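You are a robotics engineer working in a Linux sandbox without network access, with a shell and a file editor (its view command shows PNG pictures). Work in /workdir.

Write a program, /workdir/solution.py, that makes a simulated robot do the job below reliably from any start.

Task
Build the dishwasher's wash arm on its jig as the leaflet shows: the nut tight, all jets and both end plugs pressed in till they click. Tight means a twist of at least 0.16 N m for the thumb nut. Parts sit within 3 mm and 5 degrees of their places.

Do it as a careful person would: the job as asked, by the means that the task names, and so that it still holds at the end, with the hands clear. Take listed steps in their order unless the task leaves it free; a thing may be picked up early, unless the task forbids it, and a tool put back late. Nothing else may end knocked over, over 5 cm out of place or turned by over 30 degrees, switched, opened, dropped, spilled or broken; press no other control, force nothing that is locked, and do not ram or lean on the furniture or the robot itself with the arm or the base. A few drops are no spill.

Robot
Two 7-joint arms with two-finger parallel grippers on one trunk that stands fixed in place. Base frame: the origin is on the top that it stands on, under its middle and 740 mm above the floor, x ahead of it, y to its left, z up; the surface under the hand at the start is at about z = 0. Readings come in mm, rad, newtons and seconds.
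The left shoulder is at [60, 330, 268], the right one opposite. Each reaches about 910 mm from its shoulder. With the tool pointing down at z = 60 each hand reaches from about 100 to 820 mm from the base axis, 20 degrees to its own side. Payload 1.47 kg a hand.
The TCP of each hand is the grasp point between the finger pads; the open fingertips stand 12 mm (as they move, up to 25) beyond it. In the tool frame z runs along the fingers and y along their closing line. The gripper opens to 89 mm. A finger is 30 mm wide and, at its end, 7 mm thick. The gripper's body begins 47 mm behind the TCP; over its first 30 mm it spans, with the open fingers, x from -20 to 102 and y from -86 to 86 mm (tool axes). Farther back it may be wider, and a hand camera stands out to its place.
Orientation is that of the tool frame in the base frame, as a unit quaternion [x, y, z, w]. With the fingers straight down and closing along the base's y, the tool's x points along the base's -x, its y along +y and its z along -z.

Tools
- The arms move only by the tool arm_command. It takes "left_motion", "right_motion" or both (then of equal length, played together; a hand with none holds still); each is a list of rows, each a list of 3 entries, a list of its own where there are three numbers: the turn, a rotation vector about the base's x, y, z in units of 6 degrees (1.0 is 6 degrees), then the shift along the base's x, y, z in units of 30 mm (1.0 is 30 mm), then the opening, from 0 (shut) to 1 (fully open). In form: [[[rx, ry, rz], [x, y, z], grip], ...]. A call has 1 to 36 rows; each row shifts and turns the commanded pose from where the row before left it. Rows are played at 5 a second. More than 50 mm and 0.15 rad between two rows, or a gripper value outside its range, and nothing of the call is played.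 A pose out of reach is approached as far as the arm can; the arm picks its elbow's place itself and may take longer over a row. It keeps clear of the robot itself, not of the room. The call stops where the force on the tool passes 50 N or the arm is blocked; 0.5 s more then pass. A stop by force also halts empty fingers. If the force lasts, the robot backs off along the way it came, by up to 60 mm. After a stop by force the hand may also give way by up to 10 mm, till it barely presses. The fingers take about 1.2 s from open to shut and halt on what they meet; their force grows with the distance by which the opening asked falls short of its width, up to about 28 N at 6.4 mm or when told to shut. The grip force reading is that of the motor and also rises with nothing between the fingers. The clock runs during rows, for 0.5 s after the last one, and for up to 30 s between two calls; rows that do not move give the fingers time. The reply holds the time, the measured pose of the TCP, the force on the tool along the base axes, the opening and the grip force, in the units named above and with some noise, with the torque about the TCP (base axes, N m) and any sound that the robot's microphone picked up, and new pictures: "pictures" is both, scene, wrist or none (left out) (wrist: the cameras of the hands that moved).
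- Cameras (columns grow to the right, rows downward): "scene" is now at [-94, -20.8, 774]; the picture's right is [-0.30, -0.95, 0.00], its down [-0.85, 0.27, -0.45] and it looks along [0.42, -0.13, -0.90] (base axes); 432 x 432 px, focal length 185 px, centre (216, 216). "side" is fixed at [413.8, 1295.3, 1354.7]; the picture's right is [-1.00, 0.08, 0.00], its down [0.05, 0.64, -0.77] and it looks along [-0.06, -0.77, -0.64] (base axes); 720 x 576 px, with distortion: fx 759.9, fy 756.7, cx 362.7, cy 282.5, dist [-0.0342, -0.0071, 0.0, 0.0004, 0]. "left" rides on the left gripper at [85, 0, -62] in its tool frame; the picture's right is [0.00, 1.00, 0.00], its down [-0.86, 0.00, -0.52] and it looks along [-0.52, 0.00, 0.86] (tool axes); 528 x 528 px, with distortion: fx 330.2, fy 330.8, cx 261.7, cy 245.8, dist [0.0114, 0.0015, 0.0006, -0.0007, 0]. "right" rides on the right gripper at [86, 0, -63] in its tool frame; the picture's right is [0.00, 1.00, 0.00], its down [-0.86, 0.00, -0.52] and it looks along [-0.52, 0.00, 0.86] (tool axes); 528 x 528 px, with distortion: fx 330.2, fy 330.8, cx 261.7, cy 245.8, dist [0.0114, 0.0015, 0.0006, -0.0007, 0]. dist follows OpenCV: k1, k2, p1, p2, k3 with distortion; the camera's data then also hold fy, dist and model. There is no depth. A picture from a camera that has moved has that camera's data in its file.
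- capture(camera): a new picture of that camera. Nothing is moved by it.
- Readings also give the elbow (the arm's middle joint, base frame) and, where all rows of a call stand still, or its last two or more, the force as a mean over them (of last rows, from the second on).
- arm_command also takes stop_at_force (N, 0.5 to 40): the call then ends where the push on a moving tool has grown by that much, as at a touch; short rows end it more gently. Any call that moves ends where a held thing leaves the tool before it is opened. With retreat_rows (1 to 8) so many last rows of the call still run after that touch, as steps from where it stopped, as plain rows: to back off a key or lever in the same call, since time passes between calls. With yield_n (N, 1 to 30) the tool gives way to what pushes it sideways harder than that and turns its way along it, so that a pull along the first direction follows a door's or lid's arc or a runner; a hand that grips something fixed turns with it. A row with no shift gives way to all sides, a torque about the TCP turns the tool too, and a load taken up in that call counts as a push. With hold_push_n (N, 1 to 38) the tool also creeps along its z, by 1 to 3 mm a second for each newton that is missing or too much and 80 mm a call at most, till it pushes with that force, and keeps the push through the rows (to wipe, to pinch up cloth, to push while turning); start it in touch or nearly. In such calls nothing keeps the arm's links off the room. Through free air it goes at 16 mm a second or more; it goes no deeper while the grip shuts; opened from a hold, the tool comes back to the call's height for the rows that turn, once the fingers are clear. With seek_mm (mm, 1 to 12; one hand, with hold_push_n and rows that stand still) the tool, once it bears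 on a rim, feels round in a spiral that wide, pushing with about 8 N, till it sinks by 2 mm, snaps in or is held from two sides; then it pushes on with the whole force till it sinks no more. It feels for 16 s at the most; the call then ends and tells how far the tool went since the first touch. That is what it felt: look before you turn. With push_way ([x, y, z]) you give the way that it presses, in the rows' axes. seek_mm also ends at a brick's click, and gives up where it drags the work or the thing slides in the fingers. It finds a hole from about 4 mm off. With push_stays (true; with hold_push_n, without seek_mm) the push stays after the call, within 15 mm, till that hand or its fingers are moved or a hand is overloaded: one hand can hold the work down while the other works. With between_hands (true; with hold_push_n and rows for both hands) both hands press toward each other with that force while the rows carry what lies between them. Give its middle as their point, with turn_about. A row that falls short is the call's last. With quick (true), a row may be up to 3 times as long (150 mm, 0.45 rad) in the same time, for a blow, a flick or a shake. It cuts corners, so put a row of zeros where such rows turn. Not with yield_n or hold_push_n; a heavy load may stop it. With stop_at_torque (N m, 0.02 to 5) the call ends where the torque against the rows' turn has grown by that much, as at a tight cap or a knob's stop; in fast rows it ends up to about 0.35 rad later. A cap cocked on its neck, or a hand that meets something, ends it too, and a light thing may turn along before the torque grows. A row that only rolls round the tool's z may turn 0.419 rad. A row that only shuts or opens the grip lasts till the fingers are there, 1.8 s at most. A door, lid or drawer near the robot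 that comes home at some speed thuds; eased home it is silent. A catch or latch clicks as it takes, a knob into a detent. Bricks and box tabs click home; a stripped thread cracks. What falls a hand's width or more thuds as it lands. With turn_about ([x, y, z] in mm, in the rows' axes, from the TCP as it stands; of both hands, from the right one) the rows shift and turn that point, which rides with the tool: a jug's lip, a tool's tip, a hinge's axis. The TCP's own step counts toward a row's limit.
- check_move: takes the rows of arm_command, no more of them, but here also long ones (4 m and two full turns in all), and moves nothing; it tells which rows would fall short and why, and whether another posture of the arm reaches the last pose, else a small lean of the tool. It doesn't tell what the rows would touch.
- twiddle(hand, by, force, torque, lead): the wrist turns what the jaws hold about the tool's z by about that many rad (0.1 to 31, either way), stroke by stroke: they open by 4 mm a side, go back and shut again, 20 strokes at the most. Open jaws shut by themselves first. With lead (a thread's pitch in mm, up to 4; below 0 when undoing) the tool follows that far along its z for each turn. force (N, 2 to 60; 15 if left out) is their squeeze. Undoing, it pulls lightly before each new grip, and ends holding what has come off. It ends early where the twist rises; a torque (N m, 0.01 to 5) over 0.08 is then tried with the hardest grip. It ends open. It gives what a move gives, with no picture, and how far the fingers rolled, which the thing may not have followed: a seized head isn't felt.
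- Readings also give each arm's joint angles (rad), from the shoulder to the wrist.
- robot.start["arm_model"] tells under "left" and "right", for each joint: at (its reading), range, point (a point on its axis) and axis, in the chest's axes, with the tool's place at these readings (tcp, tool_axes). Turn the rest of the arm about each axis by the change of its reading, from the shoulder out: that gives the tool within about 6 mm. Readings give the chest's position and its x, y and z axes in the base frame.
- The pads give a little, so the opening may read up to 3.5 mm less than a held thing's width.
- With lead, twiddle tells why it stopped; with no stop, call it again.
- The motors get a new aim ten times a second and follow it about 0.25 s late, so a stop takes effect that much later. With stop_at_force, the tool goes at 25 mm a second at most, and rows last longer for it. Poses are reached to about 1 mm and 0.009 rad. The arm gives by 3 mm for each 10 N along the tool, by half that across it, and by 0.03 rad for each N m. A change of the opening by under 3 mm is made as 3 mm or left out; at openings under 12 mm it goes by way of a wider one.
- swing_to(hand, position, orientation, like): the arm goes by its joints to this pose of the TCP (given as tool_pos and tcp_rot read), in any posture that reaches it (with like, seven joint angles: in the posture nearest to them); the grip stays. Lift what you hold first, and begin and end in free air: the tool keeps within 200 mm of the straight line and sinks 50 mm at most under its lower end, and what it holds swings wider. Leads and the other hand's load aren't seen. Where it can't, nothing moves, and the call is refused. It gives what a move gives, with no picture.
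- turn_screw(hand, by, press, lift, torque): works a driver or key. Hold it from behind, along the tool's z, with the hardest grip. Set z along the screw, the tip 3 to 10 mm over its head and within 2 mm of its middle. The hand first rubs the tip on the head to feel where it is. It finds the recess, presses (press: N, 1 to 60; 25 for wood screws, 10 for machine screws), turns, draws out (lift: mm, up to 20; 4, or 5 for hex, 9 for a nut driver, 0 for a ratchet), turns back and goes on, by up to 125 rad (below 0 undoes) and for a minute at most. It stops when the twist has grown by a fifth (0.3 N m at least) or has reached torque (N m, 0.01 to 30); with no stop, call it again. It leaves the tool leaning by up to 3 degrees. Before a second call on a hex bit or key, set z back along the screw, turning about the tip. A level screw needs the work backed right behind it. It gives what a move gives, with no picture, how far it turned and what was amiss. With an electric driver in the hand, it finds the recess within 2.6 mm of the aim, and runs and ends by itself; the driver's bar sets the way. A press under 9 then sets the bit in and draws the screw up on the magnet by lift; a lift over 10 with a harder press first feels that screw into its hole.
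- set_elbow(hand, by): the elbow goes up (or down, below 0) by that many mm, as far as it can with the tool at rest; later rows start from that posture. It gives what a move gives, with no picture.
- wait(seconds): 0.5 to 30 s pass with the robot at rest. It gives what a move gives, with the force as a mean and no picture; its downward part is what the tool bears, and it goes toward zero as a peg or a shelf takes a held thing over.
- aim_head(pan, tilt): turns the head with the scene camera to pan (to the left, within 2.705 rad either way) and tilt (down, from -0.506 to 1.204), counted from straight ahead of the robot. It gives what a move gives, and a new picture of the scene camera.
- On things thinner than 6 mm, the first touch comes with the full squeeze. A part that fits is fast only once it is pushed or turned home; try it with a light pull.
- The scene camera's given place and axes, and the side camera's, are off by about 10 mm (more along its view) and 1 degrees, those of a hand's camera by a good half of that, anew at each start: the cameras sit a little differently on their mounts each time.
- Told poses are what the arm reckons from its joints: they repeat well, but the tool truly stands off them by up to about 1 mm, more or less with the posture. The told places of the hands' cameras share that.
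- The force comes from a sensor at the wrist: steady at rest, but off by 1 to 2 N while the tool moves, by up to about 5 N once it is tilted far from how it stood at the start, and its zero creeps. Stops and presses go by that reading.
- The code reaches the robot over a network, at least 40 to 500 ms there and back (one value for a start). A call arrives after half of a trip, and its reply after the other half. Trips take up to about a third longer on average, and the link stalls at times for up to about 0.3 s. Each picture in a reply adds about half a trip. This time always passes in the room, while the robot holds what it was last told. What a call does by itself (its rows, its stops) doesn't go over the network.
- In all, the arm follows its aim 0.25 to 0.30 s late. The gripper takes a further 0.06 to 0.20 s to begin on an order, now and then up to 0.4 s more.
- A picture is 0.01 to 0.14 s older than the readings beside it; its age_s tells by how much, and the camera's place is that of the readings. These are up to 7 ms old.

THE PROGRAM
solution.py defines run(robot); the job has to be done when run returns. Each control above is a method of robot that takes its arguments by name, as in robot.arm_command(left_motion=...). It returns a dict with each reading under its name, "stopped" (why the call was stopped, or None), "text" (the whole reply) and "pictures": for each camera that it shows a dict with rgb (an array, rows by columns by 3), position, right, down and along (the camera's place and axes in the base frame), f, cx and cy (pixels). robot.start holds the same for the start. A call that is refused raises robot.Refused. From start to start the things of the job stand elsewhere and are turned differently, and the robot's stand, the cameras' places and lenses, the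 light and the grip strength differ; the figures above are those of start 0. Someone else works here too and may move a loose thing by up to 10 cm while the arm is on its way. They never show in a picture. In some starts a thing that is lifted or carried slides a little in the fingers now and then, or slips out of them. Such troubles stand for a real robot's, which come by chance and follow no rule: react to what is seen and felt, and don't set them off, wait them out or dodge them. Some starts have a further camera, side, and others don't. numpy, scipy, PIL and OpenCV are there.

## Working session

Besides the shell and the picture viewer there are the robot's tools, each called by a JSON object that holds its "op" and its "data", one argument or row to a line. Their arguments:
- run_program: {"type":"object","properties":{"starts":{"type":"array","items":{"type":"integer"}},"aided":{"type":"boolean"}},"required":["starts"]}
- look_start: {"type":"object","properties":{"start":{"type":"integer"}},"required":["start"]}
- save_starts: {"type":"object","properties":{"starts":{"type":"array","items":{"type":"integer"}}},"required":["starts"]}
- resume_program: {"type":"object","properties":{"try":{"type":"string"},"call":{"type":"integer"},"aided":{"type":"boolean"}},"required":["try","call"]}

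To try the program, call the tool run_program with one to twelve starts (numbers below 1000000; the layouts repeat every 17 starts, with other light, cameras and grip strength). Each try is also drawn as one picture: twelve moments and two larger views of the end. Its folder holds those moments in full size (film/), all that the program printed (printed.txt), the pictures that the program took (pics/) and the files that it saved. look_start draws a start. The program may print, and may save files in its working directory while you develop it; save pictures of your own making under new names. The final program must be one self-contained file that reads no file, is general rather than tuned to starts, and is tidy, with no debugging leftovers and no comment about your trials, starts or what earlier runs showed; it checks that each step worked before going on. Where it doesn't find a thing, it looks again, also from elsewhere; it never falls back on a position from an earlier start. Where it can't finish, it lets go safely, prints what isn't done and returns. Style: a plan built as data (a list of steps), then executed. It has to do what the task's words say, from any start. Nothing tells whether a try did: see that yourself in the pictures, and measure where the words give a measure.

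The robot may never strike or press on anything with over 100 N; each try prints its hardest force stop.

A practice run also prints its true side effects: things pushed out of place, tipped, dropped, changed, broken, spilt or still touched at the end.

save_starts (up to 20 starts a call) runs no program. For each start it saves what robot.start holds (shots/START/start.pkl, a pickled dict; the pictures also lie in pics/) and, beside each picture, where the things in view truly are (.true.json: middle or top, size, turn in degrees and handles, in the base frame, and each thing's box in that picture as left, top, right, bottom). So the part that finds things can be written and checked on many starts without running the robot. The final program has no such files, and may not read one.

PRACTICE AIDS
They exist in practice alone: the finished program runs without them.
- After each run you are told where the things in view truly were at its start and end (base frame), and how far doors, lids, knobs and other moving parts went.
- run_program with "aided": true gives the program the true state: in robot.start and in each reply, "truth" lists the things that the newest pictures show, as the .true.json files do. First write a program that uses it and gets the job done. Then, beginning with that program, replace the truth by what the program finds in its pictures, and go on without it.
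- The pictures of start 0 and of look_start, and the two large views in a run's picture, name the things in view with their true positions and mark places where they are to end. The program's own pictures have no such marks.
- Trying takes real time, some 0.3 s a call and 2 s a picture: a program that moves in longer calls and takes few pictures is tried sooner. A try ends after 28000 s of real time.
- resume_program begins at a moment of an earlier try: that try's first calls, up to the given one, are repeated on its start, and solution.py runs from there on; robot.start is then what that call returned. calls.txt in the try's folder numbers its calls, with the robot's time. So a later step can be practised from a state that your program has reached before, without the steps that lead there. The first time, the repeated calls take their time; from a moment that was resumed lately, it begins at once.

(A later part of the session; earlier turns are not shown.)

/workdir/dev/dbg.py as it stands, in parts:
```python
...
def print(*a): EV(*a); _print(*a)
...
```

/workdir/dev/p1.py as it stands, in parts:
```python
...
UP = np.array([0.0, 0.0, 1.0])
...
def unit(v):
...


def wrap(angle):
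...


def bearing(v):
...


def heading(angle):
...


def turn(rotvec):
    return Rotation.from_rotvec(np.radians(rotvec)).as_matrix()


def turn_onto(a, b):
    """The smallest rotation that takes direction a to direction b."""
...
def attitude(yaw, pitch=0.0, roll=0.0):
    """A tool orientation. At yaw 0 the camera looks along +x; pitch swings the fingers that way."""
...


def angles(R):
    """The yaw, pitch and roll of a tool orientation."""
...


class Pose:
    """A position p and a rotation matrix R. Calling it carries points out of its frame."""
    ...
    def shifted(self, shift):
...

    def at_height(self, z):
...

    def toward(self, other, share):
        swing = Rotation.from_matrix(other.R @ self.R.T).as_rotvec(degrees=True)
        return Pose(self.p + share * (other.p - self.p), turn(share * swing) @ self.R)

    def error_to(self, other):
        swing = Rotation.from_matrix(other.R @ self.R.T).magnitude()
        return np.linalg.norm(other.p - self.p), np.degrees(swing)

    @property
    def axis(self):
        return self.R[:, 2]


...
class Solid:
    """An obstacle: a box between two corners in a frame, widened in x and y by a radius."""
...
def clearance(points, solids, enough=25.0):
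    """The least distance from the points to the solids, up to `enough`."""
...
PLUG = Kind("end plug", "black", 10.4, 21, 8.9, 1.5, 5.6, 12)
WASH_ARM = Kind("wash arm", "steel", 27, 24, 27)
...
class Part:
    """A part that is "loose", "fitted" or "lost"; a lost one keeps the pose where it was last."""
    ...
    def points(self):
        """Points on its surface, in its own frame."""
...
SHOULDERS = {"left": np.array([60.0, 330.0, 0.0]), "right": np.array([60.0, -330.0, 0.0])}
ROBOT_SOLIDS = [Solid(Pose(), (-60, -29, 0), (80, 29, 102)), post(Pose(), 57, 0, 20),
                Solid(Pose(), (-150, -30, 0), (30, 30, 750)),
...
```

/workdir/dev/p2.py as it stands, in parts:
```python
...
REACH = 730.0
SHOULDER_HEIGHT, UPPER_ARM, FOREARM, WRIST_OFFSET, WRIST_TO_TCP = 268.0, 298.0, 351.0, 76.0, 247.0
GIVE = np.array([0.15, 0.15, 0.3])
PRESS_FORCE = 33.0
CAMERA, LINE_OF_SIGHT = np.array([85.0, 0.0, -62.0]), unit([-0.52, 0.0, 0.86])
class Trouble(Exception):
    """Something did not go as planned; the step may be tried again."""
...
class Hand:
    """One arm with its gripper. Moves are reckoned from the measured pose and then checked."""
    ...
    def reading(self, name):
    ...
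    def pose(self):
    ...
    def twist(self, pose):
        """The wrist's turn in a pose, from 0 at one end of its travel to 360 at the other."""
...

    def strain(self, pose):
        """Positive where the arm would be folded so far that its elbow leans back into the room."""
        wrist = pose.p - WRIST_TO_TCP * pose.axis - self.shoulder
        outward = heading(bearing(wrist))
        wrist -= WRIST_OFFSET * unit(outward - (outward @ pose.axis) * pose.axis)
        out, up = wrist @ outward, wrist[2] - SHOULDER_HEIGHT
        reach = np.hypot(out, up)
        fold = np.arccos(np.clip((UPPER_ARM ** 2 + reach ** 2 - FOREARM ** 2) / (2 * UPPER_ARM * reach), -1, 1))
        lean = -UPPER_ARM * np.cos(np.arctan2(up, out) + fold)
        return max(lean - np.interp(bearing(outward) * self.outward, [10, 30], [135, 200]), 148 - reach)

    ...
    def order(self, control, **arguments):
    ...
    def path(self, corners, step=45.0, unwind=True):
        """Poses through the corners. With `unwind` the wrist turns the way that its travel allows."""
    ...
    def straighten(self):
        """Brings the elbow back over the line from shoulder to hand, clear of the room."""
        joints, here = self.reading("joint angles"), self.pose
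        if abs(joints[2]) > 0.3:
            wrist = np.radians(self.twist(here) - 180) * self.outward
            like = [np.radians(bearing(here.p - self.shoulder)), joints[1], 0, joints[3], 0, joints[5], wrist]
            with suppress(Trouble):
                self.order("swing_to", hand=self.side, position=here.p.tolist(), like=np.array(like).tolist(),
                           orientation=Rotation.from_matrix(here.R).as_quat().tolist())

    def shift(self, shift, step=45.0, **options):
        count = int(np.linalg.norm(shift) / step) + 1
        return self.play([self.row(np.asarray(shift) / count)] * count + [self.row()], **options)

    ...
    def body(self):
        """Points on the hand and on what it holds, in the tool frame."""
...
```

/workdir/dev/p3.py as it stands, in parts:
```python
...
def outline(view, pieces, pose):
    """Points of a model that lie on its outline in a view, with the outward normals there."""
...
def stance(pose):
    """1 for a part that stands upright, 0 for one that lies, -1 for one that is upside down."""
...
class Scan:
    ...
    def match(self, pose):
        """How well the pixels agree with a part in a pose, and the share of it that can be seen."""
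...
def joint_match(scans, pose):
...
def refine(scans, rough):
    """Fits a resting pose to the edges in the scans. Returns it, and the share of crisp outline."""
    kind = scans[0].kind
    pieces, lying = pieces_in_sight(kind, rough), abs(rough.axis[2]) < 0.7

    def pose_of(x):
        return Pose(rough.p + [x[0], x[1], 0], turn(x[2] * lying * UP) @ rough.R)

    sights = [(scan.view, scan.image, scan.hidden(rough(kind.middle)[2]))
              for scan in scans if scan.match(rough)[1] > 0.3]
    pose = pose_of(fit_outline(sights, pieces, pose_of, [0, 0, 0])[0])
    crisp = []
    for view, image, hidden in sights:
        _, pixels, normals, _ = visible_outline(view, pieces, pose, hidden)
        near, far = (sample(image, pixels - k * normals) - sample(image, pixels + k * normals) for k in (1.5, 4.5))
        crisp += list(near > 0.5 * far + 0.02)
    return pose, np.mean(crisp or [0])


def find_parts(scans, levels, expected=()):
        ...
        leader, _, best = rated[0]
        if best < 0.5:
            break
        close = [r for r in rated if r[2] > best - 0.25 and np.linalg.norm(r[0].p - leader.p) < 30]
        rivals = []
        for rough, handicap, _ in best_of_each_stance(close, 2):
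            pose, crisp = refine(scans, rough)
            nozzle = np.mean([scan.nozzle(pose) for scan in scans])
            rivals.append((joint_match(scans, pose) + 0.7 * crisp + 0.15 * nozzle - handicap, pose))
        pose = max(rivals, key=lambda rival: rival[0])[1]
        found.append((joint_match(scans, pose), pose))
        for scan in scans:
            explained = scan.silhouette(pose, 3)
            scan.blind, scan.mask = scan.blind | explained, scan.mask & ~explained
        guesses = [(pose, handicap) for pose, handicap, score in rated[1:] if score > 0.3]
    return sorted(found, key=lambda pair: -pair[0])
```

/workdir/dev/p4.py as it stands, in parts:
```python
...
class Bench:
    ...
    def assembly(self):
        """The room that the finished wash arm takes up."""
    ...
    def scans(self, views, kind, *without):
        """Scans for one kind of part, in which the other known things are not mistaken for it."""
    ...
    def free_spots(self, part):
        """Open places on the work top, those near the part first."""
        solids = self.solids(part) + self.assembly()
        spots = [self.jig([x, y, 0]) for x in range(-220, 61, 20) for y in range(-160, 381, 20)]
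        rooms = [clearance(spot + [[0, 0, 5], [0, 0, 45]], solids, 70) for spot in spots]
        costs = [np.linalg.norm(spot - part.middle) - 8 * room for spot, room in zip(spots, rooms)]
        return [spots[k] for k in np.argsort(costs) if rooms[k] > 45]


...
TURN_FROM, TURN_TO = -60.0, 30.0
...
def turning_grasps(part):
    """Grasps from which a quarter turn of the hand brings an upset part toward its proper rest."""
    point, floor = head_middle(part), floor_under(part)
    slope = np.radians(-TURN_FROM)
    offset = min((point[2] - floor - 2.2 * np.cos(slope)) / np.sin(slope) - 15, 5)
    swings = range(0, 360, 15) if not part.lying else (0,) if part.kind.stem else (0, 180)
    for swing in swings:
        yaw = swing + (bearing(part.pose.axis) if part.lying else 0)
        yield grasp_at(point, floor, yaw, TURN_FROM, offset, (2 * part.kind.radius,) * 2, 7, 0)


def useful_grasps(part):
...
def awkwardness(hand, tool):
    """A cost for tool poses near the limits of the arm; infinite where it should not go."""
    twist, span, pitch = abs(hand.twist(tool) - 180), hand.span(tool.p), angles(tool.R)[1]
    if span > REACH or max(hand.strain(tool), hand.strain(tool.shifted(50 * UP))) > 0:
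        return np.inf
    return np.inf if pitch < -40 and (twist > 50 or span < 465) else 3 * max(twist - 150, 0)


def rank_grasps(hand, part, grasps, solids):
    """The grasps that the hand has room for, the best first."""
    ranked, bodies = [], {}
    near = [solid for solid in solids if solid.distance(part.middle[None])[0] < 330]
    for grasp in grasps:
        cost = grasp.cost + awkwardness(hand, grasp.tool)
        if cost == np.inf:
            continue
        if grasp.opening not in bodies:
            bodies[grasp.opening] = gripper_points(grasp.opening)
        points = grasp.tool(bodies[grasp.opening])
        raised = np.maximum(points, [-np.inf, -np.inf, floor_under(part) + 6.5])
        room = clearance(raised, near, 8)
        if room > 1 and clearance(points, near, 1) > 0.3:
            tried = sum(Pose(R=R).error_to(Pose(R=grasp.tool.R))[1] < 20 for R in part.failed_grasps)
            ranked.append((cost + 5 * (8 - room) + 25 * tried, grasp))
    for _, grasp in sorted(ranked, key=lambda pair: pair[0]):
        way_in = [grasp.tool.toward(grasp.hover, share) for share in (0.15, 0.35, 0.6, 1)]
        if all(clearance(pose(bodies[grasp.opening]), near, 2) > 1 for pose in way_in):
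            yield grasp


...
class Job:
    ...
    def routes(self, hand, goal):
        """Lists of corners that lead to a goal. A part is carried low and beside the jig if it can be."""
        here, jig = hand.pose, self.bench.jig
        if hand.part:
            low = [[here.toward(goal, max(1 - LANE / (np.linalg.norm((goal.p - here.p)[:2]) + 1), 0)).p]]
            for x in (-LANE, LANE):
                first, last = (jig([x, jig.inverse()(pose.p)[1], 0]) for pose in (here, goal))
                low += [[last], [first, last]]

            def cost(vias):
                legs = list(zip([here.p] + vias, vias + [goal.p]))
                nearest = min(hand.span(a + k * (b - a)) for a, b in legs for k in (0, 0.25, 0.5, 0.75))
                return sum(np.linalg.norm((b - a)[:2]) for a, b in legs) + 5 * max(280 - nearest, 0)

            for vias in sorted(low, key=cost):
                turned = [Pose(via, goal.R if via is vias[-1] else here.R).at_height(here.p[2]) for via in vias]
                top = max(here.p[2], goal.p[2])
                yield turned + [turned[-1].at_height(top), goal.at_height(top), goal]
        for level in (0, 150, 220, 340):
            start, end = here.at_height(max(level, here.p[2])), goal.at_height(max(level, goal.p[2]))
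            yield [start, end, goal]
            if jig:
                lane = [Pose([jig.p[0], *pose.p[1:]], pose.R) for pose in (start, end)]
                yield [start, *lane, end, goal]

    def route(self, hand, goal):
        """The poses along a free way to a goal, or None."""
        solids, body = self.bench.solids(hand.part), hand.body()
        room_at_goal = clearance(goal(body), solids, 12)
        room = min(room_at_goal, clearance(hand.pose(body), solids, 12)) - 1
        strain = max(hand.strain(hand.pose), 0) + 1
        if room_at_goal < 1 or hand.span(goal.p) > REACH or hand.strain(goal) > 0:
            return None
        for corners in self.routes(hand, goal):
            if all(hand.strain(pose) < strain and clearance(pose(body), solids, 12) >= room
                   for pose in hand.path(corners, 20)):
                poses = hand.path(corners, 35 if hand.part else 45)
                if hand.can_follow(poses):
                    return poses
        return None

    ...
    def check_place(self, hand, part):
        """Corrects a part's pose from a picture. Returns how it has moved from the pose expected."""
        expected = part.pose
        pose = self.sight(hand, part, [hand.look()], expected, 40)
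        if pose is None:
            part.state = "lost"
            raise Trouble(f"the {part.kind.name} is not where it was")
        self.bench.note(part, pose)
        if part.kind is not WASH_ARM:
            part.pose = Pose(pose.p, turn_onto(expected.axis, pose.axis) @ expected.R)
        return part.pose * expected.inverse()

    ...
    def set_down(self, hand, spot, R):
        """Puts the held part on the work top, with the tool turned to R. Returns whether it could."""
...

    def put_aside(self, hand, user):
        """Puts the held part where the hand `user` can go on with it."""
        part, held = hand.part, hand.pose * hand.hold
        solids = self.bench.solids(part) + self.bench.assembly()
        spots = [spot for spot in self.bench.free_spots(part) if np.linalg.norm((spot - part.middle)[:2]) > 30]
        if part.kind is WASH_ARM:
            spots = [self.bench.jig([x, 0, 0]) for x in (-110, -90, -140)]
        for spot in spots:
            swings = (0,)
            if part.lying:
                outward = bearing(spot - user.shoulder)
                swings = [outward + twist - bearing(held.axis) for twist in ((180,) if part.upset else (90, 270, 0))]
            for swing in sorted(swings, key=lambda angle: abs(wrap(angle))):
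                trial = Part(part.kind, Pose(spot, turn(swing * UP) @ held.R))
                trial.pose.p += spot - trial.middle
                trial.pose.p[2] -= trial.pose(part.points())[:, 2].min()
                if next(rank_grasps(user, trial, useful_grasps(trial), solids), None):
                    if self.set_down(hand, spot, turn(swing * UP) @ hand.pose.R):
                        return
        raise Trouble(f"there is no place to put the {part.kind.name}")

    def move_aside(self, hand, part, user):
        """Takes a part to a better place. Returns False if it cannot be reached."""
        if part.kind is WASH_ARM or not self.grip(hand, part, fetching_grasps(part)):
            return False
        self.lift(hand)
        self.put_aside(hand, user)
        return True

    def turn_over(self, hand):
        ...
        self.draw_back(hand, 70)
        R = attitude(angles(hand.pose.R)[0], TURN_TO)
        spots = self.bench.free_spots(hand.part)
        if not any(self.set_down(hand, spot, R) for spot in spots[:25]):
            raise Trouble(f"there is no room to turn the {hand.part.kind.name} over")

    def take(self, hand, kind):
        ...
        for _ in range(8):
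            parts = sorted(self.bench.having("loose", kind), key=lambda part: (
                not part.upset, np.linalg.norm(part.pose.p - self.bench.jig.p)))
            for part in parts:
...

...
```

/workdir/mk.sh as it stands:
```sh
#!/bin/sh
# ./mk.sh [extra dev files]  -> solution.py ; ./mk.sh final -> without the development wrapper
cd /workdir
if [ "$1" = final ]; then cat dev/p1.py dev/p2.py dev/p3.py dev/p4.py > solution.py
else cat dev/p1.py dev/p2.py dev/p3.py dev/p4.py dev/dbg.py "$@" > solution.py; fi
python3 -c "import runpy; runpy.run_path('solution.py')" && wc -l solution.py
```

```bash
cd /workdir; python3 - <<'E'
def sub(f,a,b):
    s=open(f).read(); assert s.count(a)==1,(f,a,s.count(a)); open(f,'w').write(s.replace(a,b))
sub('dev/p3.py','''            rivals.append((joint_match(scans, pose) + 0.7 * crisp + 0.15 * nozzle - handicap, pose))''','''            rivals.append((joint_match(scans, pose) + 0.6 * crisp * (kind is PLUG) + 0.15 * nozzle - handicap, pose))''')
sub('dev/p3.py','''Returns it, and the share of crisp outline."""''','''

    Returns it, and the share of its outline that is crisp, which tells a black part from its shadow.
    """'''.lstrip(' '))
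s=open('dev/p3.py').read().replace('in the scans. \n','in the scans.\n'); open('dev/p3.py','w').write(s)
E
cat > dev/t13.py <<'E'
exec(open('/workdir/dev/off.py').read())
import re
UPPER_ARM,FOREARM=np.array([52.5,293]),np.array([77.5,342.5])
def posture(self,pose):
    upper,fore=np.linalg.norm(UPPER_ARM),np.linalg.norm(FOREARM)
    flange=pose.p-WRIST_TO_TCP*pose.axis-self.shoulder-SHOULDER_HEIGHT*UP
    along=unit(flange*[1,1,0])
    for _ in range(4):
        wrist=flange-WRIST_OFFSET*unit(along-(along@pose.axis)*pose.axis)
        reach=np.linalg.norm(wrist); slope=np.arccos(wrist[2]/reach)
        a=np.arccos(np.clip((upper**2+reach**2-fore**2)/(2*upper*reach),-1,1)); b=np.arccos(np.clip((fore**2+reach**2-upper**2)/(2*fore*reach),-1,1))
        j2=np.degrees(slope-a-np.arctan2(*UPPER_ARM)); dip=np.degrees(slope+b+np.arctan2(*FOREARM))
        F=turn(bearing(wrist)*UP)@turn([0,dip,0]); along=F[:,2]
    j5,j6,j7=Rotation.from_matrix(F.T@pose.R).as_euler('ZYZ',degrees=True)
    return np.array([bearing(wrist),j2,0,dip-j2,j5,j6,j7])
rows=[]
for f in glob.glob('runs/018*/log.txt'):
    for l in open(f):
        m=re.match(r'#(\d+) \S+ ([rl]) .* p\[(.*?)\] a\[(.*?)\].* j\[(.*?)\]',l)
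        if m:
            p,a,j=[np.array(x.split(),float) for x in m.groups()[2:]]
            if abs(j[2])<0.06: rows.append((m[2],p,a,j))
seen=set()
for s,p,a,j in rows:
    key=(s,round(a[1]/20),round(j[4]*2) if abs(a[1])>10 else 0,round(j[6]/2.5))
    if key in seen: continue
    seen.add(key); h=Hand(None,{'l':'left','r':'right'}[s],{})
    print(s,a.round(),j,np.radians(posture(h,Pose(p,attitude(*a)))).round(1))
E
python3 dev/t13.py | sed 's/  */ /g' | head -24
```

```text
l [97. -0. 0.] [ 0. -0.5 -0. 2.2 -0. 1.4 -1.5] [ 0. -0.5 0. 2.2 -0. 1.4 -1.7]
r [45. 5. 0.] [ 0.2 -0.6 -0. 2.7 0.1 1. 2.5] [ 0.2 -0.6 0. 2.7 0.1 1. -0.7]
r [-157. -7. -0.] [ 0.3 -0.4 -0. 2.5 0. 0.9 -0.1] [ 0.3 -0.4 0. 2.5 0. 0.9 3. ]
l [ -0. -15. 0.] [ 0.5 -0. -0. 1.8 0.1 1.6 -2.6] [-0.5 -0. 0. 1.8 -0.1 1.6 -0.5]
r [159. -15. -0.] [ 0.4 -0.5 -0. 2.6 -0.3 0.9 0.9] [ 0.4 -0.5 0. 2.6 -0.2 0.9 -2.2]
r [-125. -60. -0.] [ 0.9 0.6 0. 3. -0. -1.5 -0. ] [ 1. -0.1 0. 2.9 3.1 0.7 0. ]
r [ 0. -0. 0.] [ 0.9 0.4 0. 2. -0. 0.7 -2.3] [0.9 0.4 0. 2. 0. 0.7 0.9]
r [-150. -40. 0.] [ 0.9 -0.2 -0. 3. 0.7 -0.4 -0.4] [ 0.7 -0.2 0. 2.6 -0.9 0.1 -2.1]
l [112. -0. 0.] [ 0.5 -0.4 -0. 2.3 0. 1.2 -0.7] [-0.4 -0.4 0. 2.3 -0. 1.2 -2.4]
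r [145. -19. -0.] [ 0.6 -0.4 0. 2.5 -0.4 0.9 1.4] [ 0.6 -0.4 0. 2.5 -0.4 1. -1.7]
r [-135. -60. -0.] [ 1.1 -0.1 0. 2.8 -2.6 0.6 2.9] [ 1.1 -0.1 0. 2.8 -2.6 0.6 -0.3]
r [-150. -60. 0.] [ 1.1 0.3 -0. 2.8 0.6 -1. -0. ] [ 0.9 -0.1 0. 2.6 -2.5 0.5 -0.4]
r [144. 11. 0.] [ 0.2 -0.4 -0. 2.6 0.1 1. 0.7] [ 0.1 -0.4 0. 2.6 0.2 1. -2.5]
r [166. -14. 0.] [ 0.5 -0.4 -0. 2.5 -0.2 0.9 0.9] [ 0.5 -0.4 0. 2.5 -0.2 0.9 -2.3]
r [-119. -38. -0.] [ 1. 0.1 0. 2.9 -0. -0.5 -0. ] [0.9 0.1 0. 2.5 2.1 0.1 0.9]
r [-166. -60. -0.] [ 1.3 0.1 -0. 2.7 -2. 0.9 2.8] [ 1.2 0.1 0. 2.7 -2. 0.9 -0.4]
r [175. -49. -0.] [ 1.2 -0. -0. 2.5 -1.3 0.8 2.3] [ 1.2 -0. 0. 2.5 -1.3 0.8 -0.9]
r [-150. 30. 0.] [0.8 0.9 0. 1.3 0.1 1.5 0.2] [ 0.8 0.9 0. 1.3 0.1 1.5 -2.9]
r [-157. -56. 0.] [ 1.2 0.3 -0. 2.8 0.9 -0.9 -0.1] [ 0.9 -0.1 0. 2.6 -2.2 0.5 -0.6]
r [175. -42. 0.] [ 1.2 0. -0. 2.7 1.7 -0.7 -0.6] [ 0.6 -0.4 0. 2.8 -1.4 0.5 -1.2]
```

```bash
cd /workdir; python3 - <<'E'
def sub(f,a,b):
    s=open(f).read(); assert s.count(a)==1,(f,a,s.count(a)); open(f,'w').write(s.replace(a,b))
s=open('dev/p2.py').read()
a=s.index('    def strain(self, pose):'); b=s.index('    @property\n    def elbow_out')
s=s[:a]+'''    def posture(self, pose):
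        """The joint angles, elbow and wrist with which the arm reaches a pose without leaning sideways.

        The angles are those of the right arm; on the left one, every other joint counts the other way.
        """
        shoulder = self.shoulder + SHOULDER_HEIGHT * UP
        flange = pose.p - WRIST_TO_TCP * pose.axis - shoulder
        forearm = turn_onto(UP, heading(bearing(flange)))
        for _ in range(3):
            wrist = flange - WRIST_OFFSET * unit(np.cross(pose.axis, np.cross(forearm[:, 2], pose.axis)))
            reach = np.linalg.norm(wrist)
            slope = np.degrees(np.arccos(wrist[2] / reach))
            lean = slope - corner_angle(UPPER_ARM, reach, FOREARM)
            dip = slope + corner_angle(FOREARM, reach, UPPER_ARM) + FOREARM_KINK
            forearm = Rotation.from_euler("ZY", [bearing(wrist), dip], degrees=True).as_matrix()
        swivel, bend, roll = Rotation.from_matrix(forearm.T @ pose.R).as_euler("ZYZ", degrees=True)
        elbow = UPPER_ARM * turn(lean * forearm[:, 1]) @ UP
        lean -= UPPER_ARM_KINK
        return np.array([bearing(wrist), lean, 0, dip - lean, swivel, bend, wrap(roll + 180)]), shoulder + elbow, shoulder + wrist

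    def strain(self, pose):
        """Positive where the elbow would lean back into the room, or the arm fold up, or the wrist flip."""
        (swing, lean, _, fold, swivel, bend, _), _, _ = self.posture(pose)
        most_lean = np.interp(swing * self.outward, [10, 30], [37, 52])
        return 5 * max(-lean - most_lean, fold - 177, 2 * (15 - bend), abs(swivel) - 120)

    def forearm(self, pose):
        return np.linspace(*self.posture(pose)[1:], 8)

'''+s[b:]
a=s.index('        joints, here = self.reading("joint angles"), self.pose'); b=s.index('    def shift(self')
s=s[:a]+'''        here, mirror = self.pose, -self.outward
        like = np.radians(self.posture(here)[0]) * [mirror, 1, mirror, 1, mirror, 1, mirror]
        change = np.abs(like - self.reading("joint angles"))
        if change[2] > 0.3 and (change.max() < 1.2 or here.p[2] > 250):
            with suppress(Trouble):
                self.order("swing_to", hand=self.side, position=here.p.tolist(), like=like.tolist(),
                           orientation=Rotation.from_matrix(here.R).as_quat().tolist())

'''+s[b:]
s=s.replace('''SHOULDER_HEIGHT, UPPER_ARM, FOREARM, WRIST_OFFSET, WRIST_TO_TCP = 268.0, 298.0, 351.0, 76.0, 247.0
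''','''SHOULDER_HEIGHT, UPPER_ARM, FOREARM, WRIST_OFFSET, WRIST_TO_TCP = 268.0, 298.0, 351.0, 76.0, 247.0
UPPER_ARM_KINK, FOREARM_KINK = 10.2, 12.7
''')
open('dev/p2.py','w').write(s)
sub('dev/p1.py','''def turn(rotvec):''','''def corner_angle(a, b, opposite):
    """The angle between the sides a and b of a triangle."""
    return np.degrees(np.arccos(np.clip((a * a + b * b - opposite * opposite) / (2 * a * b), -1, 1)))


def turn(rotvec):''')
E
cat > dev/t7.py <<'E'
exec(open('/workdir/dev/off.py').read())
h=Hand(None,'right',{})
for span in (260,320,380,440,500,560,620):
    out=[]
    for tw in (20,40,60,80,100,120,140):
        b=40; p=h.shoulder+span*heading(b)+[0,0,28]
        t=Pose(p,attitude(b+tw,-60)); ps=[t,t.shifted(-92*t.axis),t.shifted(-92*t.axis).at_height(150),Pose(p,attitude(b+tw,30))]
        out.append('%4.0f/%3.0f'%(max(map(h.strain,ps)),max(abs(h.posture(q)[0][6]) for q in ps)))
    print(span,*out)
t=time.time()
for _ in range(100): h.strain(ps[0])
print((time.time()-t)*10,'ms')
E
python3 dev/t7.py
```

```text
260  154/175   -6/171  -24/168  -55/167  -87/169  -66/173   21/178
320  140/173  -51/168  -77/164 -108/163 -142/165 -105/169  -10/174
380  133/171  -48/164 -130/160 -163/158 -200/160 -140/164  -43/170
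440  122/169  -45/160 -152/155 -221/153 -262/155 -170/159  -32/165
500   83/164  -48/154 -167/149 -284/148 -277/149 -170/153  -31/160
560   40/163  -58/148 -191/140 -323/141 -279/142 -175/147  -37/155
620   49/162  -82/147 -227/134 -346/131 -284/135 -185/140  -51/148
0.2768993377685547 ms
```

```bash
cd /workdir; python3 - <<'E'
def sub(f,a,b):
    s=open(f).read(); assert s.count(a)==1,(f,a,s.count(a)); open(f,'w').write(s.replace(a,b))
def between(f,a,b,new):
    s=open(f).read(); i=s.index(a); j=s.index(b,i); open(f,'w').write(s[:i]+new+s[j:])
P='dev/p4.py'
between(P,'    twist, span, pitch = abs(hand.twist(tool)','\n\ndef rank_grasps','''    roll = abs(hand.posture(tool)[0][6])
    strain = max(hand.strain(tool), hand.strain(tool.shifted(50 * UP)))
    return np.inf if hand.span(tool.p) > REACH or strain > 0 or roll > 172 else 3 * max(roll - 150, 0)
''')
sub(P,'''        if all(clearance(pose(bodies[grasp.opening]), near, 2) > 1 for pose in way_in):''','''        if all(hand.strain(pose) <= 0 and clearance(pose(bodies[grasp.opening]), near, 2) > 1 for pose in way_in):''')
sub(P,'''    swings = range(0, 360, 15) if not part.lying else (0,) if part.kind.stem else (0, 180)
    for swing in swings:
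        yaw = swing + (bearing(part.pose.axis) if part.lying else 0)
''','''    for yaw in [bearing(part.pose.axis)] if part.lying else range(0, 360, 15):
''')
sub(P,'''            yield [start, end, goal]
            if jig:
                lane = [Pose([jig.p[0], *pose.p[1:]], pose.R) for pose in (start, end)]
                yield [start, *lane, end, goal]
''','''            upright = [Pose(pose.p, attitude(angles(pose.R)[0])) for pose in (start, end)]
            yield [start, end, goal]
            if min(start.axis @ -UP, end.axis @ -UP) < 0.95:
                yield [start, *upright, end, goal]
            if jig:
                yield [start, *(Pose([jig.p[0], *pose.p[1:]], pose.R) for pose in upright), end, goal]
''')
between(P,'        solids, body = self.bench.solids(hand.part), hand.body()\n        room_at_goal','                poses = hand.path(corners, 35','''        solids, body = self.bench.solids(hand.part) + [WORK_TOP], hand.body()

        def room(pose):
            return min(clearance(pose(body), solids, 12), clearance(hand.forearm(pose), self.bench.leaflet, 70) - 55)

        if room(goal) < 1 or hand.span(goal.p) > REACH or hand.strain(goal) > 0:
            return None
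        least_room, most_strain = min(room(goal), room(hand.pose)) - 1, max(hand.strain(hand.pose), 0) + 1
        for corners in self.routes(hand, goal):
            if all(hand.strain(pose) < most_strain and room(pose) >= least_room for pose in hand.path(corners, 20)):
''')
sub('dev/p1.py','''ROBOT_SOLIDS = [''','''WORK_TOP = Solid(Pose(), (-300, -900, -80), (1100, 900, 0))
ROBOT_SOLIDS = [''')
sub(P,'''        if pose is None:
            part.state = "lost"
            raise Trouble(f"the {part.kind.name} is not where it was")''','''        if pose is None or stance(pose) != stance(expected):
            part.state = "lost"
            raise Trouble(f"the {part.kind.name} is not where it was")''')
between(P,'    def put_aside(self','    def move_aside','''    def put_aside(self, hand, user):
        """Puts the held part where the hand `user` can go on with it, or else in any open place."""
        part, held = hand.part, hand.pose * hand.hold
        solids = self.bench.solids(part) + self.bench.assembly()
        spots = [spot for spot in self.bench.free_spots(part) if np.linalg.norm((spot - part.middle)[:2]) > 30]
        if part.kind is WASH_ARM:
            spots = [self.bench.jig([x, 0, 0]) for x in (-110, -90, -140)]

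        def swings(spot):
            if part.lying:
                outward = bearing(spot - user.shoulder) - bearing(held.axis)
                return sorted((wrap(outward + twist) for twist in (95, 265, 0)), key=abs)
            return [-bearing(held.R[:, 0]) + bearing(self.bench.jig.R[:, 0])] if part.kind is WASH_ARM else (0, 90, -90)

        def handy(spot, swing):
            trial = Part(part.kind, Pose(spot, turn(swing * UP) @ held.R))
            trial.pose.p += spot - trial.middle
            trial.pose.p[2] -= trial.pose(part.points())[:, 2].min()
            grasp = next(rank_grasps(user, trial, useful_grasps(trial), solids), None)
            return grasp and awkwardness(user, grasp.tool) < 40

        places = [(spot, swing) for spot in spots[:60] for swing in swings(spot)]
        for spot, swing in itertools.chain((place for place in places if handy(*place)), places):
            if self.set_down(hand, spot, turn(swing * UP) @ hand.pose.R):
                return
        raise Trouble(f"there is no place to put the {part.kind.name}")

''')
between(P,'        R = attitude(angles(hand.pose.R)[0], TURN_TO)','            raise Trouble(f"there is no room','''        yaw = angles(hand.pose.R)[0]
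        places = itertools.product(self.bench.free_spots(hand.part)[:40], (0, 45, -45, 90, -90))
        if not any(self.set_down(hand, spot, attitude(yaw + swing, TURN_TO)) for spot, swing in places):
''')
sub(P,'''                not part.upset, np.linalg.norm(part.pose.p - self.bench.jig.p)))''','''                not part.upset, round(part.pose.p[2] / 5), np.linalg.norm(part.pose.p - self.bench.jig.p)))''')
sub(P,'if rooms[k] > 45]','if rooms[k] > 35]')
E
./mk.sh dev/inj.py; sed -i 's/^SEED=0/SEED=1/' dev/inj.py; ./mk.sh dev/inj.py
```

```text
1847 solution.py
1847 solution.py
```

```bash
cd /workdir; python3 - <<'E'
def sub(f,a,b):
    s=open(f).read(); assert s.count(a)==1,(f,a,s.count(a)); open(f,'w').write(s.replace(a,b))
sub('dev/p4.py','''            return [-bearing(held.R[:, 0]) + bearing(self.bench.jig.R[:, 0])] if part.kind is WASH_ARM else (0, 90, -90)
''','''            if part.kind is WASH_ARM:
                return [wrap(2 * (bearing(self.bench.jig.R[:, 0]) - bearing(held.R[:, 0]))) / 2]
            return 0, 90, -90
''')
E
./mk.sh dev/inj.py
```

```text
1849 solution.py
```

{"op": "run_program", "data": {
  "starts": [39,41,44,45,46,47],
  "aided": true
}}

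```text
start 39: the program ran to its end; ended at 788 s after 478 calls; force stops 0; side effects: none; picture: runs/019_start39/film.png
truly, at the start (base frame, mm): wash arm middle [251.0, -231.0, 12.0], turned -79.0 degrees; bearing ring middle [336.0, 19.0, 5.0], turned -25.0 degrees; bearing ring middle [191.0, 56.0, 5.0], turned -73.0 degrees; blue jet middle [299.0, -468.0, 19.0], turned -90.0 degrees; blue jet middle [343.0, -512.0, 19.0], turned -90.0 degrees; blue jet middle [387.0, -468.0, 19.0], turned -90.0 degrees; blue jet middle [387.0, -512.0, 19.0], turned -90.0 degrees; blue jet middle [431.0, -468.0, 19.0], turned -90.0 degrees; blue jet middle [299.0, -512.0, 19.0], turned -90.0 degrees; orange jet middle [343.0, -468.0, 19.0], turned -90.0 degrees; orange jet middle [431.0, -512.0, 19.0], turned -90.0 degrees; end plug middle [452.0, 64.0, 10.0], turned -134.0 degrees; end plug middle [456.0, 130.0, 10.0], turned -55.0 degrees; thumb nut middle [323.0, 85.0, 9.0], turned 98.0 degrees; wash arm leaflet middle [590.0, -267.0, 133.0], turned -80.0 degrees; pan support middle [395.0, 300.0, 31.0], turned -70.0 degrees
truly, at the end (base frame, mm): wash arm middle [380.0, -199.0, 51.0], turned -90.0 degrees; bearing ring middle [380.0, -200.0, 35.0], turned -20.0 degrees; bearing ring middle [380.0, -200.0, 68.0], turned -2.0 degrees; blue jet middle [380.0, -157.0, 66.0], turned -180.0 degrees; blue jet middle [380.0, -276.0, 66.0], turned -113.0 degrees; blue jet middle [380.0, -87.0, 66.0], turned -66.0 degrees; blue jet middle [380.0, -241.0, 66.0], turned -29.0 degrees; blue jet middle [380.0, -122.0, 66.0], turned -90.0 degrees; blue jet middle [380.0, -311.0, 66.0], turned -89.0 degrees; orange jet middle [379.0, -47.0, 66.0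], turned -90.0 degrees; orange jet middle [380.0, -351.0, 66.0], turned -90.0 degrees; end plug middle [379.0, -5.0, 51.0], turned -180.0 degrees; end plug middle [381.0, -395.0, 51.0], turned 1.0 degrees; thumb nut middle [380.0, -200.0, 82.0], turned 101.0 degrees; pan support middle [395.0, 300.0, 31.0], turned -70.0 degrees; spill ring middle [395.0, 459.0, 9.0], turned -90.0 degrees
upper ring: the fingers missed the bearing ring
upper ring: the bearing ring is not where it was
blue jet at 112 mm: the blue jet slipped out
The wash arm is built.

start 41: the program ran to its end; ended at 1353 s after 868 calls; force stops 0; side effects: none; picture: runs/019_start41/film.png
truly, at the start (base frame, mm): wash arm middle [237.0, -280.0, 12.0], turned -75.0 degrees; bearing ring middle [225.0, 87.0, 5.0], turned 124.0 degrees; bearing ring middle [355.0, 31.0, 5.0], turned -166.0 degrees; blue jet middle [299.0, -518.0, 19.0], turned -90.0 degrees; blue jet middle [343.0, -562.0, 19.0], turned -90.0 degrees; blue jet middle [387.0, -518.0, 19.0], turned -90.0 degrees; blue jet middle [387.0, -562.0, 19.0], turned -90.0 degrees; blue jet middle [431.0, -518.0, 19.0], turned -90.0 degrees; blue jet middle [299.0, -562.0, 19.0], turned -90.0 degrees; orange jet middle [343.0, -518.0, 19.0], turned -90.0 degrees; orange jet middle [431.0, -562.0, 19.0], turned -90.0 degrees; end plug middle [396.0, -62.0, 10.0], turned -151.0 degrees; end plug middle [435.0, -1.0, 10.0], turned -91.0 degrees; thumb nut middle [266.0, 8.0, 9.0], turned 150.0 degrees; wash arm leaflet middle [585.0, -182.0, 133.0], turned -92.0 degrees; pan support middle [395.0, 250.0, 31.0], turned -70.0 degrees
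truly, at the end (base frame, mm): wash arm middle [380.0, -249.0, 51.0], turned -90.0 degrees; bearing ring middle [380.0, -250.0, 68.0], turned 124.0 degrees; blue jet middle [381.0, -326.0, 66.0], turned -89.0 degrees; blue jet middle [380.0, -291.0, 66.0], turned -104.0 degrees; blue jet middle [381.0, -361.0, 66.0], turned -89.0 degrees; orange jet middle [381.0, -401.0, 66.0], turned -89.0 degrees; end plug middle [379.0, -55.0, 51.0], turned -180.0 degrees; end plug middle [381.0, -444.0, 51.0], turned 0.0 degrees; thumb nut middle [380.0, -250.0, 82.0], turned 157.0 degrees; spill ring middle [395.0, 409.0, 9.0], turned -90.0 degrees; pan support middle [395.0, 250.0, 31.0], turned -70.0 degrees; large burner cap middle [228.0, 430.0, 8.0], turned -90.0 degrees; small burner head middle [228.0, 340.0, 13.0], turned 75.0 degrees; wash arm leaflet middle [585.0, -182.0, 133.0], turned -92.0 degrees
blue jet at 112 mm: the blue jet did not click in
blue jet at 112 mm: the blue jet has moved
blue jet at 77 mm: the blue jet slipped out
blue jet at 77 mm: the blue jet has moved
blue jet at -42 mm: the blue jet slipped out
blue jet at -42 mm: the blue jet slipped out
The wash arm is built.

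start 44: the program ran to its end; ended at 1118 s after 721 calls; force stops 0; side effects: none; picture: runs/019_start44/film.png
truly, at the start (base frame, mm): wash arm middle [213.0, -230.0, 12.0], turned -93.0 degrees; bearing ring middle [170.0, 29.0, 5.0], turned -56.0 degrees; bearing ring middle [277.0, 16.0, 5.0], turned -149.0 degrees; blue jet middle [249.0, -468.0, 19.0], turned -90.0 degrees; blue jet middle [293.0, -512.0, 19.0], turned -90.0 degrees; blue jet middle [337.0, -468.0, 19.0], turned -90.0 degrees; blue jet middle [337.0, -512.0, 19.0], turned -90.0 degrees; blue jet middle [381.0, -468.0, 19.0], turned -90.0 degrees; blue jet middle [249.0, -512.0, 19.0], turned -90.0 degrees; orange jet middle [293.0, -468.0, 19.0], turned -90.0 degrees; orange jet middle [381.0, -512.0, 19.0], turned -90.0 degrees; end plug middle [426.0, 75.0, 10.0], turned -100.0 degrees; end plug middle [493.0, 64.0, 10.0], turned -92.0 degrees; thumb nut middle [233.0, 81.0, 9.0], turned 56.0 degrees; wash arm leaflet middle [539.0, -221.0, 133.0], turned -90.0 degrees
truly, at the end (base frame, mm): wash arm middle [330.0, -199.0, 51.0], turned -90.0 degrees; bearing ring middle [330.0, -200.0, 68.0], turned -55.0 degrees; blue jet middle [330.0, -276.0, 66.0], turned -89.0 degrees; blue jet middle [330.0, -241.0, 66.0], turned -30.0 degrees; blue jet middle [330.0, -311.0, 66.0], turned -89.0 degrees; orange jet middle [349.0, -469.0, 29.0], turned -90.0 degrees; orange jet middle [381.0, -512.0, 19.0], turned -90.0 degrees; end plug middle [426.0, 75.0, 10.0], turned -100.0 degrees; thumb nut middle [330.0, -200.0, 82.0], turned 62.0 degrees; pan support middle [345.0, 300.0, 31.0], turned -70.0 degrees; spill ring middle [345.0, 459.0, 9.0], turned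 -90.0 degrees; wash arm leaflet middle [539.0, -221.0, 133.0], turned -90.0 degrees; small burner head middle [178.0, 390.0, 13.0], turned 75.0 degrees; large burner cap middle [178.0, 480.0, 8.0], turned -90.0 degrees
 blue jet could be picked up
blue jet at 112 mm: the blue jet slipped out
orange jet at 152 mm: the orange jet slipped out
orange jet at 152 mm: the right hand was stopped: stopped in row 9 (right hand): the arm was blocked; the commanded pose is now the measured one
orange jet at 152 mm: the right hand was stopped: stopped in row 3 (right hand): the arm was blocked (hand on something outside); the commanded pose is now the measured one
orange jet at 152 mm: the right hand was stopped: stopped in row 3 (right hand): the arm was blocked (hand on something outside); the commanded pose is now the measured one
orange jet at 152 mm: the right hand was stopped: stopped in row 3 (right hand): the arm was blocked (hand on something outside); the commanded pose is now the measured one
orange jet at 152 mm: the right hand was stopped: stopped in row 3 (right hand): the arm was blocked; the commanded pose is now the measured one
orange jet at 152 mm: the right hand was stopped: stopped in row 3 (right hand): the arm was blocked (hand on something outside); the commanded pose is now the measured one
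orange jet at 152 mm: the right hand was stopped: stopped in row 3 (right hand): the arm was blocked; the commanded pose is now the measured one
orange jet at 152 mm: the right hand was stopped: stopped in row 3 (right hand): the arm was blocked (hand on something outside); the commanded pose is now the measured one
orange jet at 152 mm: the right hand was stopped: stopped in row 3 (right hand): the arm was blocked (hand on something outside); the commanded pose is now the measured one
orange jet at 152 mm: the right hand was stopped: stopped in row 3 (right hand): the arm was blocked (hand on something outside); the commanded pose is now the measured one
orange jet at 152 mm: the right hand was stopped: stopped in row 3 (right hand): the arm was blocked (hand on something outside); the commanded pose is now the measured one
orange jet at 152 mm: the right hand was stopped: stopped in row 3 (right hand): the arm was blocked (hand on something outside); the commanded pose is now the measured one
orange jet at 152 mm: the right hand was stopped: stopped in row 3 (right hand): the arm was blocked; the commanded pose is now the measured one
orange jet at 152 mm: the right hand was stopped: stopped in row 3 (right hand): the arm was blocked; the commanded pose is now the measured one
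Not done: orange jet at 152 mm, orange jet at -152 mm, end plug at 190 mm, end plug at -190 mm

start 45: the program ran to its end; ended at 872 s after 492 calls; force stops 0; side effects: none; picture: runs/019_start45/film.png
truly, at the start (base frame, mm): wash arm middle [213.0, -233.0, 12.0], turned 101.0 degrees; bearing ring middle [294.0, 113.0, 5.0], turned -178.0 degrees; bearing ring middle [426.0, -50.0, 5.0], turned -24.0 degrees; blue jet middle [299.0, -518.0, 19.0], turned -90.0 degrees; blue jet middle [343.0, -562.0, 19.0], turned -90.0 degrees; blue jet middle [387.0, -518.0, 19.0], turned -90.0 degrees; blue jet middle [387.0, -562.0, 19.0], turned -90.0 degrees; blue jet middle [431.0, -518.0, 19.0], turned -90.0 degrees; blue jet middle [299.0, -562.0, 19.0], turned -90.0 degrees; orange jet middle [343.0, -518.0, 19.0], turned -90.0 degrees; orange jet middle [431.0, -562.0, 19.0], turned -90.0 degrees; end plug middle [315.0, -55.0, 10.0], turned -126.0 degrees; end plug middle [456.0, 116.0, 10.0], turned -89.0 degrees; thumb nut middle [465.0, -123.0, 9.0], turned 168.0 degrees; wash arm leaflet middle [607.0, -223.0, 133.0], turned -90.0 degrees; pan support middle [395.0, 250.0, 31.0], turned -70.0 degrees
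truly, at the end (base frame, mm): wash arm middle [380.0, -249.0, 51.0], turned 90.0 degrees; bearing ring middle [380.0, -250.0, 68.0], turned -178.0 degrees; blue jet middle [380.0, -326.0, 66.0], turned -91.0 degrees; blue jet middle [380.0, -291.0, 66.0], turned -31.0 degrees; blue jet middle [379.0, -361.0, 66.0], turned -91.0 degrees; orange jet middle [379.0, -401.0, 66.0], turned -94.0 degrees; end plug middle [381.0, -55.0, 51.0], turned 179.0 degrees; end plug middle [379.0, -445.0, 51.0], turned -1.0 degrees; thumb nut middle [380.0, -250.0, 82.0], turned -132.0 degrees; spill ring middle [395.0, 409.0, 9.0], turned -90.0 degrees; pan support middle [395.0, 250.0, 31.0], turned -70.0 degrees; large burner cap middle [228.0, 430.0, 8.0], turned -90.0 degrees; small burner head middle [228.0, 340.0, 13.0], turned 75.0 degrees; wash arm leaflet middle [607.0, -223.0, 133.0], turned -90.0 degrees
blue jet at -77 mm: the blue jet slipped out
orange jet at -152 mm: the orange jet slipped out
The wash arm is built.

start 46: the program ran to its end; ended at 666 s after 1203 calls; force stops 0; side effects: none; picture: runs/019_start46/film.png
truly, at the start (base frame, mm): wash arm middle [246.0, -266.0, 12.0], turned 101.0 degrees; bearing ring middle [73.0, -106.0, 5.0], turned 88.0 degrees; bearing ring middle [436.0, 1.0, 5.0], turned 66.0 degrees; blue jet middle [299.0, -518.0, 19.0], turned -90.0 degrees; blue jet middle [343.0, -562.0, 19.0], turned -90.0 degrees; blue jet middle [387.0, -518.0, 19.0], turned -90.0 degrees; blue jet middle [387.0, -562.0, 19.0], turned -90.0 degrees; blue jet middle [431.0, -518.0, 19.0], turned -90.0 degrees; blue jet middle [299.0, -562.0, 19.0], turned -90.0 degrees; orange jet middle [343.0, -518.0, 19.0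], turned -90.0 degrees; orange jet middle [431.0, -562.0, 19.0], turned -90.0 degrees; end plug middle [363.0, -42.0, 10.0], turned -123.0 degrees; end plug middle [460.0, 86.0, 10.0], turned -86.0 degrees; thumb nut middle [451.0, -122.0, 9.0], turned -125.0 degrees; wash arm leaflet middle [604.0, -248.0, 133.0], turned -86.0 degrees; pan support middle [395.0, 250.0, 31.0], turned -70.0 degrees
truly, at the end (base frame, mm): wash arm middle [379.0, -250.0, 51.0], turned 90.0 degrees; bearing ring middle [83.0, -162.0, 5.0], turned 91.0 degrees; bearing ring middle [379.0, -250.0, 35.0], turned 65.0 degrees; blue jet middle [299.0, -518.0, 19.0], turned -90.0 degrees; blue jet middle [343.0, -562.0, 19.0], turned -90.0 degrees; blue jet middle [387.0, -518.0, 19.0], turned -90.0 degrees; blue jet middle [387.0, -562.0, 19.0], turned -90.0 degrees; blue jet middle [431.0, -518.0, 19.0], turned -90.0 degrees; blue jet middle [299.0, -562.0, 19.0], turned -90.0 degrees; orange jet middle [343.0, -518.0, 19.0], turned -90.0 degrees; orange jet middle [431.0, -562.0, 19.0], turned -90.0 degrees; end plug middle [363.0, -42.0, 10.0], turned -123.0 degrees; end plug middle [460.0, 86.0, 10.0], turned -86.0 degrees; thumb nut middle [451.0, -122.0, 9.0], turned -125.0 degrees; spill ring middle [395.0, 409.0, 9.0], turned -90.0 degrees; pan support middle [395.0, 250.0, 31.0], turned -70.0 degrees
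upper ring: the fingers missed the bearing ring
upper ring: the bearing ring is not where it was
upper ring: the bearing ring is out of reach
upper ring: the bearing ring is out of reach
upper ring: the bearing ring is out of reach
upper ring: the bearing ring is out of reach
upper ring: the bearing ring is out of reach
upper ring: the bearing ring is out of reach
upper ring: the bearing ring is out of reach
upper ring: the bearing ring is out of reach
upper ring: the bearing ring is out of reach
upper ring: the bearing ring is out of reach
upper ring: the bearing ring is out of reach
upper ring: the bearing ring is out of reach
upper ring: the bearing ring is out of reach
Not done: upper ring, thumb nut, measure the wash arm's holes, find the jets, blue jet at 112 mm, blue jet at 77 mm, blue jet at 42 mm, blue jet at -42 mm, blue jet at -77 mm, blue jet at -112 mm, orange jet at 152 mm, orange jet at -152 mm, end plug at 190 mm, end plug at -190 mm

start 47: the program ran to its end; ended at 446 s after 213 calls; force stops 0; side effects: none; picture: runs/019_start47/film.png
truly, at the start (base frame, mm): wash arm middle [230.0, -235.0, 12.0], turned -95.0 degrees; bearing ring middle [115.0, -83.0, 5.0], turned -78.0 degrees; bearing ring middle [484.0, 146.0, 5.0], turned 172.0 degrees; blue jet middle [249.0, -468.0, 19.0], turned -90.0 degrees; blue jet middle [293.0, -512.0, 19.0], turned -90.0 degrees; blue jet middle [337.0, -468.0, 19.0], turned -90.0 degrees; blue jet middle [337.0, -512.0, 19.0], turned -90.0 degrees; blue jet middle [381.0, -468.0, 19.0], turned -90.0 degrees; blue jet middle [249.0, -512.0, 19.0], turned -90.0 degrees; orange jet middle [293.0, -468.0, 19.0], turned -90.0 degrees; orange jet middle [381.0, -512.0, 19.0], turned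 -90.0 degrees; end plug middle [499.0, -30.0, 10.0], turned -104.0 degrees; end plug middle [444.0, 32.0, 10.0], turned -98.0 degrees; thumb nut middle [292.0, 54.0, 9.0], turned 67.0 degrees; wash arm leaflet middle [567.0, -296.0, 133.0], turned -92.0 degrees; pan support middle [345.0, 300.0, 31.0], turned -70.0 degrees
truly, at the end (base frame, mm): wash arm middle [330.0, -200.0, 51.0], turned -90.0 degrees; bearing ring middle [331.0, -200.0, 35.0], turned -78.0 degrees; bearing ring middle [330.0, -201.0, 68.0], turned 172.0 degrees; blue jet middle [249.0, -468.0, 19.0], turned -90.0 degrees; blue jet middle [293.0, -512.0, 19.0], turned -90.0 degrees; blue jet middle [337.0, -468.0, 19.0], turned -90.0 degrees; blue jet middle [337.0, -512.0, 19.0], turned -90.0 degrees; blue jet middle [381.0, -468.0, 19.0], turned -90.0 degrees; blue jet middle [249.0, -512.0, 19.0], turned -90.0 degrees; orange jet middle [293.0, -468.0, 19.0], turned -90.0 degrees; orange jet middle [381.0, -512.0, 19.0], turned -90.0 degrees; end plug middle [499.0, -30.0, 10.0], turned -104.0 degrees; end plug middle [444.0, 32.0, 10.0], turned -98.0 degrees; thumb nut middle [330.0, -200.0, 82.0], turned 75.0 degrees; wash arm leaflet middle [567.0, -296.0, 133.0], turned -92.0 degrees; pan support middle [345.0, 300.0, 31.0], turned -70.0 degrees
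measure the wash arm's holes: too few holes of the wash arm were seen
measure the wash arm's holes: too few holes of the wash arm were seen
measure the wash arm's holes: too few holes of the wash arm were seen
Not done: measure the wash arm's holes, find the jets, blue jet at 112 mm, blue jet at 77 mm, blue jet at 42 mm, blue jet at -42 mm, blue jet at -77 mm, blue jet at -112 mm, orange jet at 152 mm, orange jet at -152 mm, end plug at 190 mm, end plug at -190 mm
```

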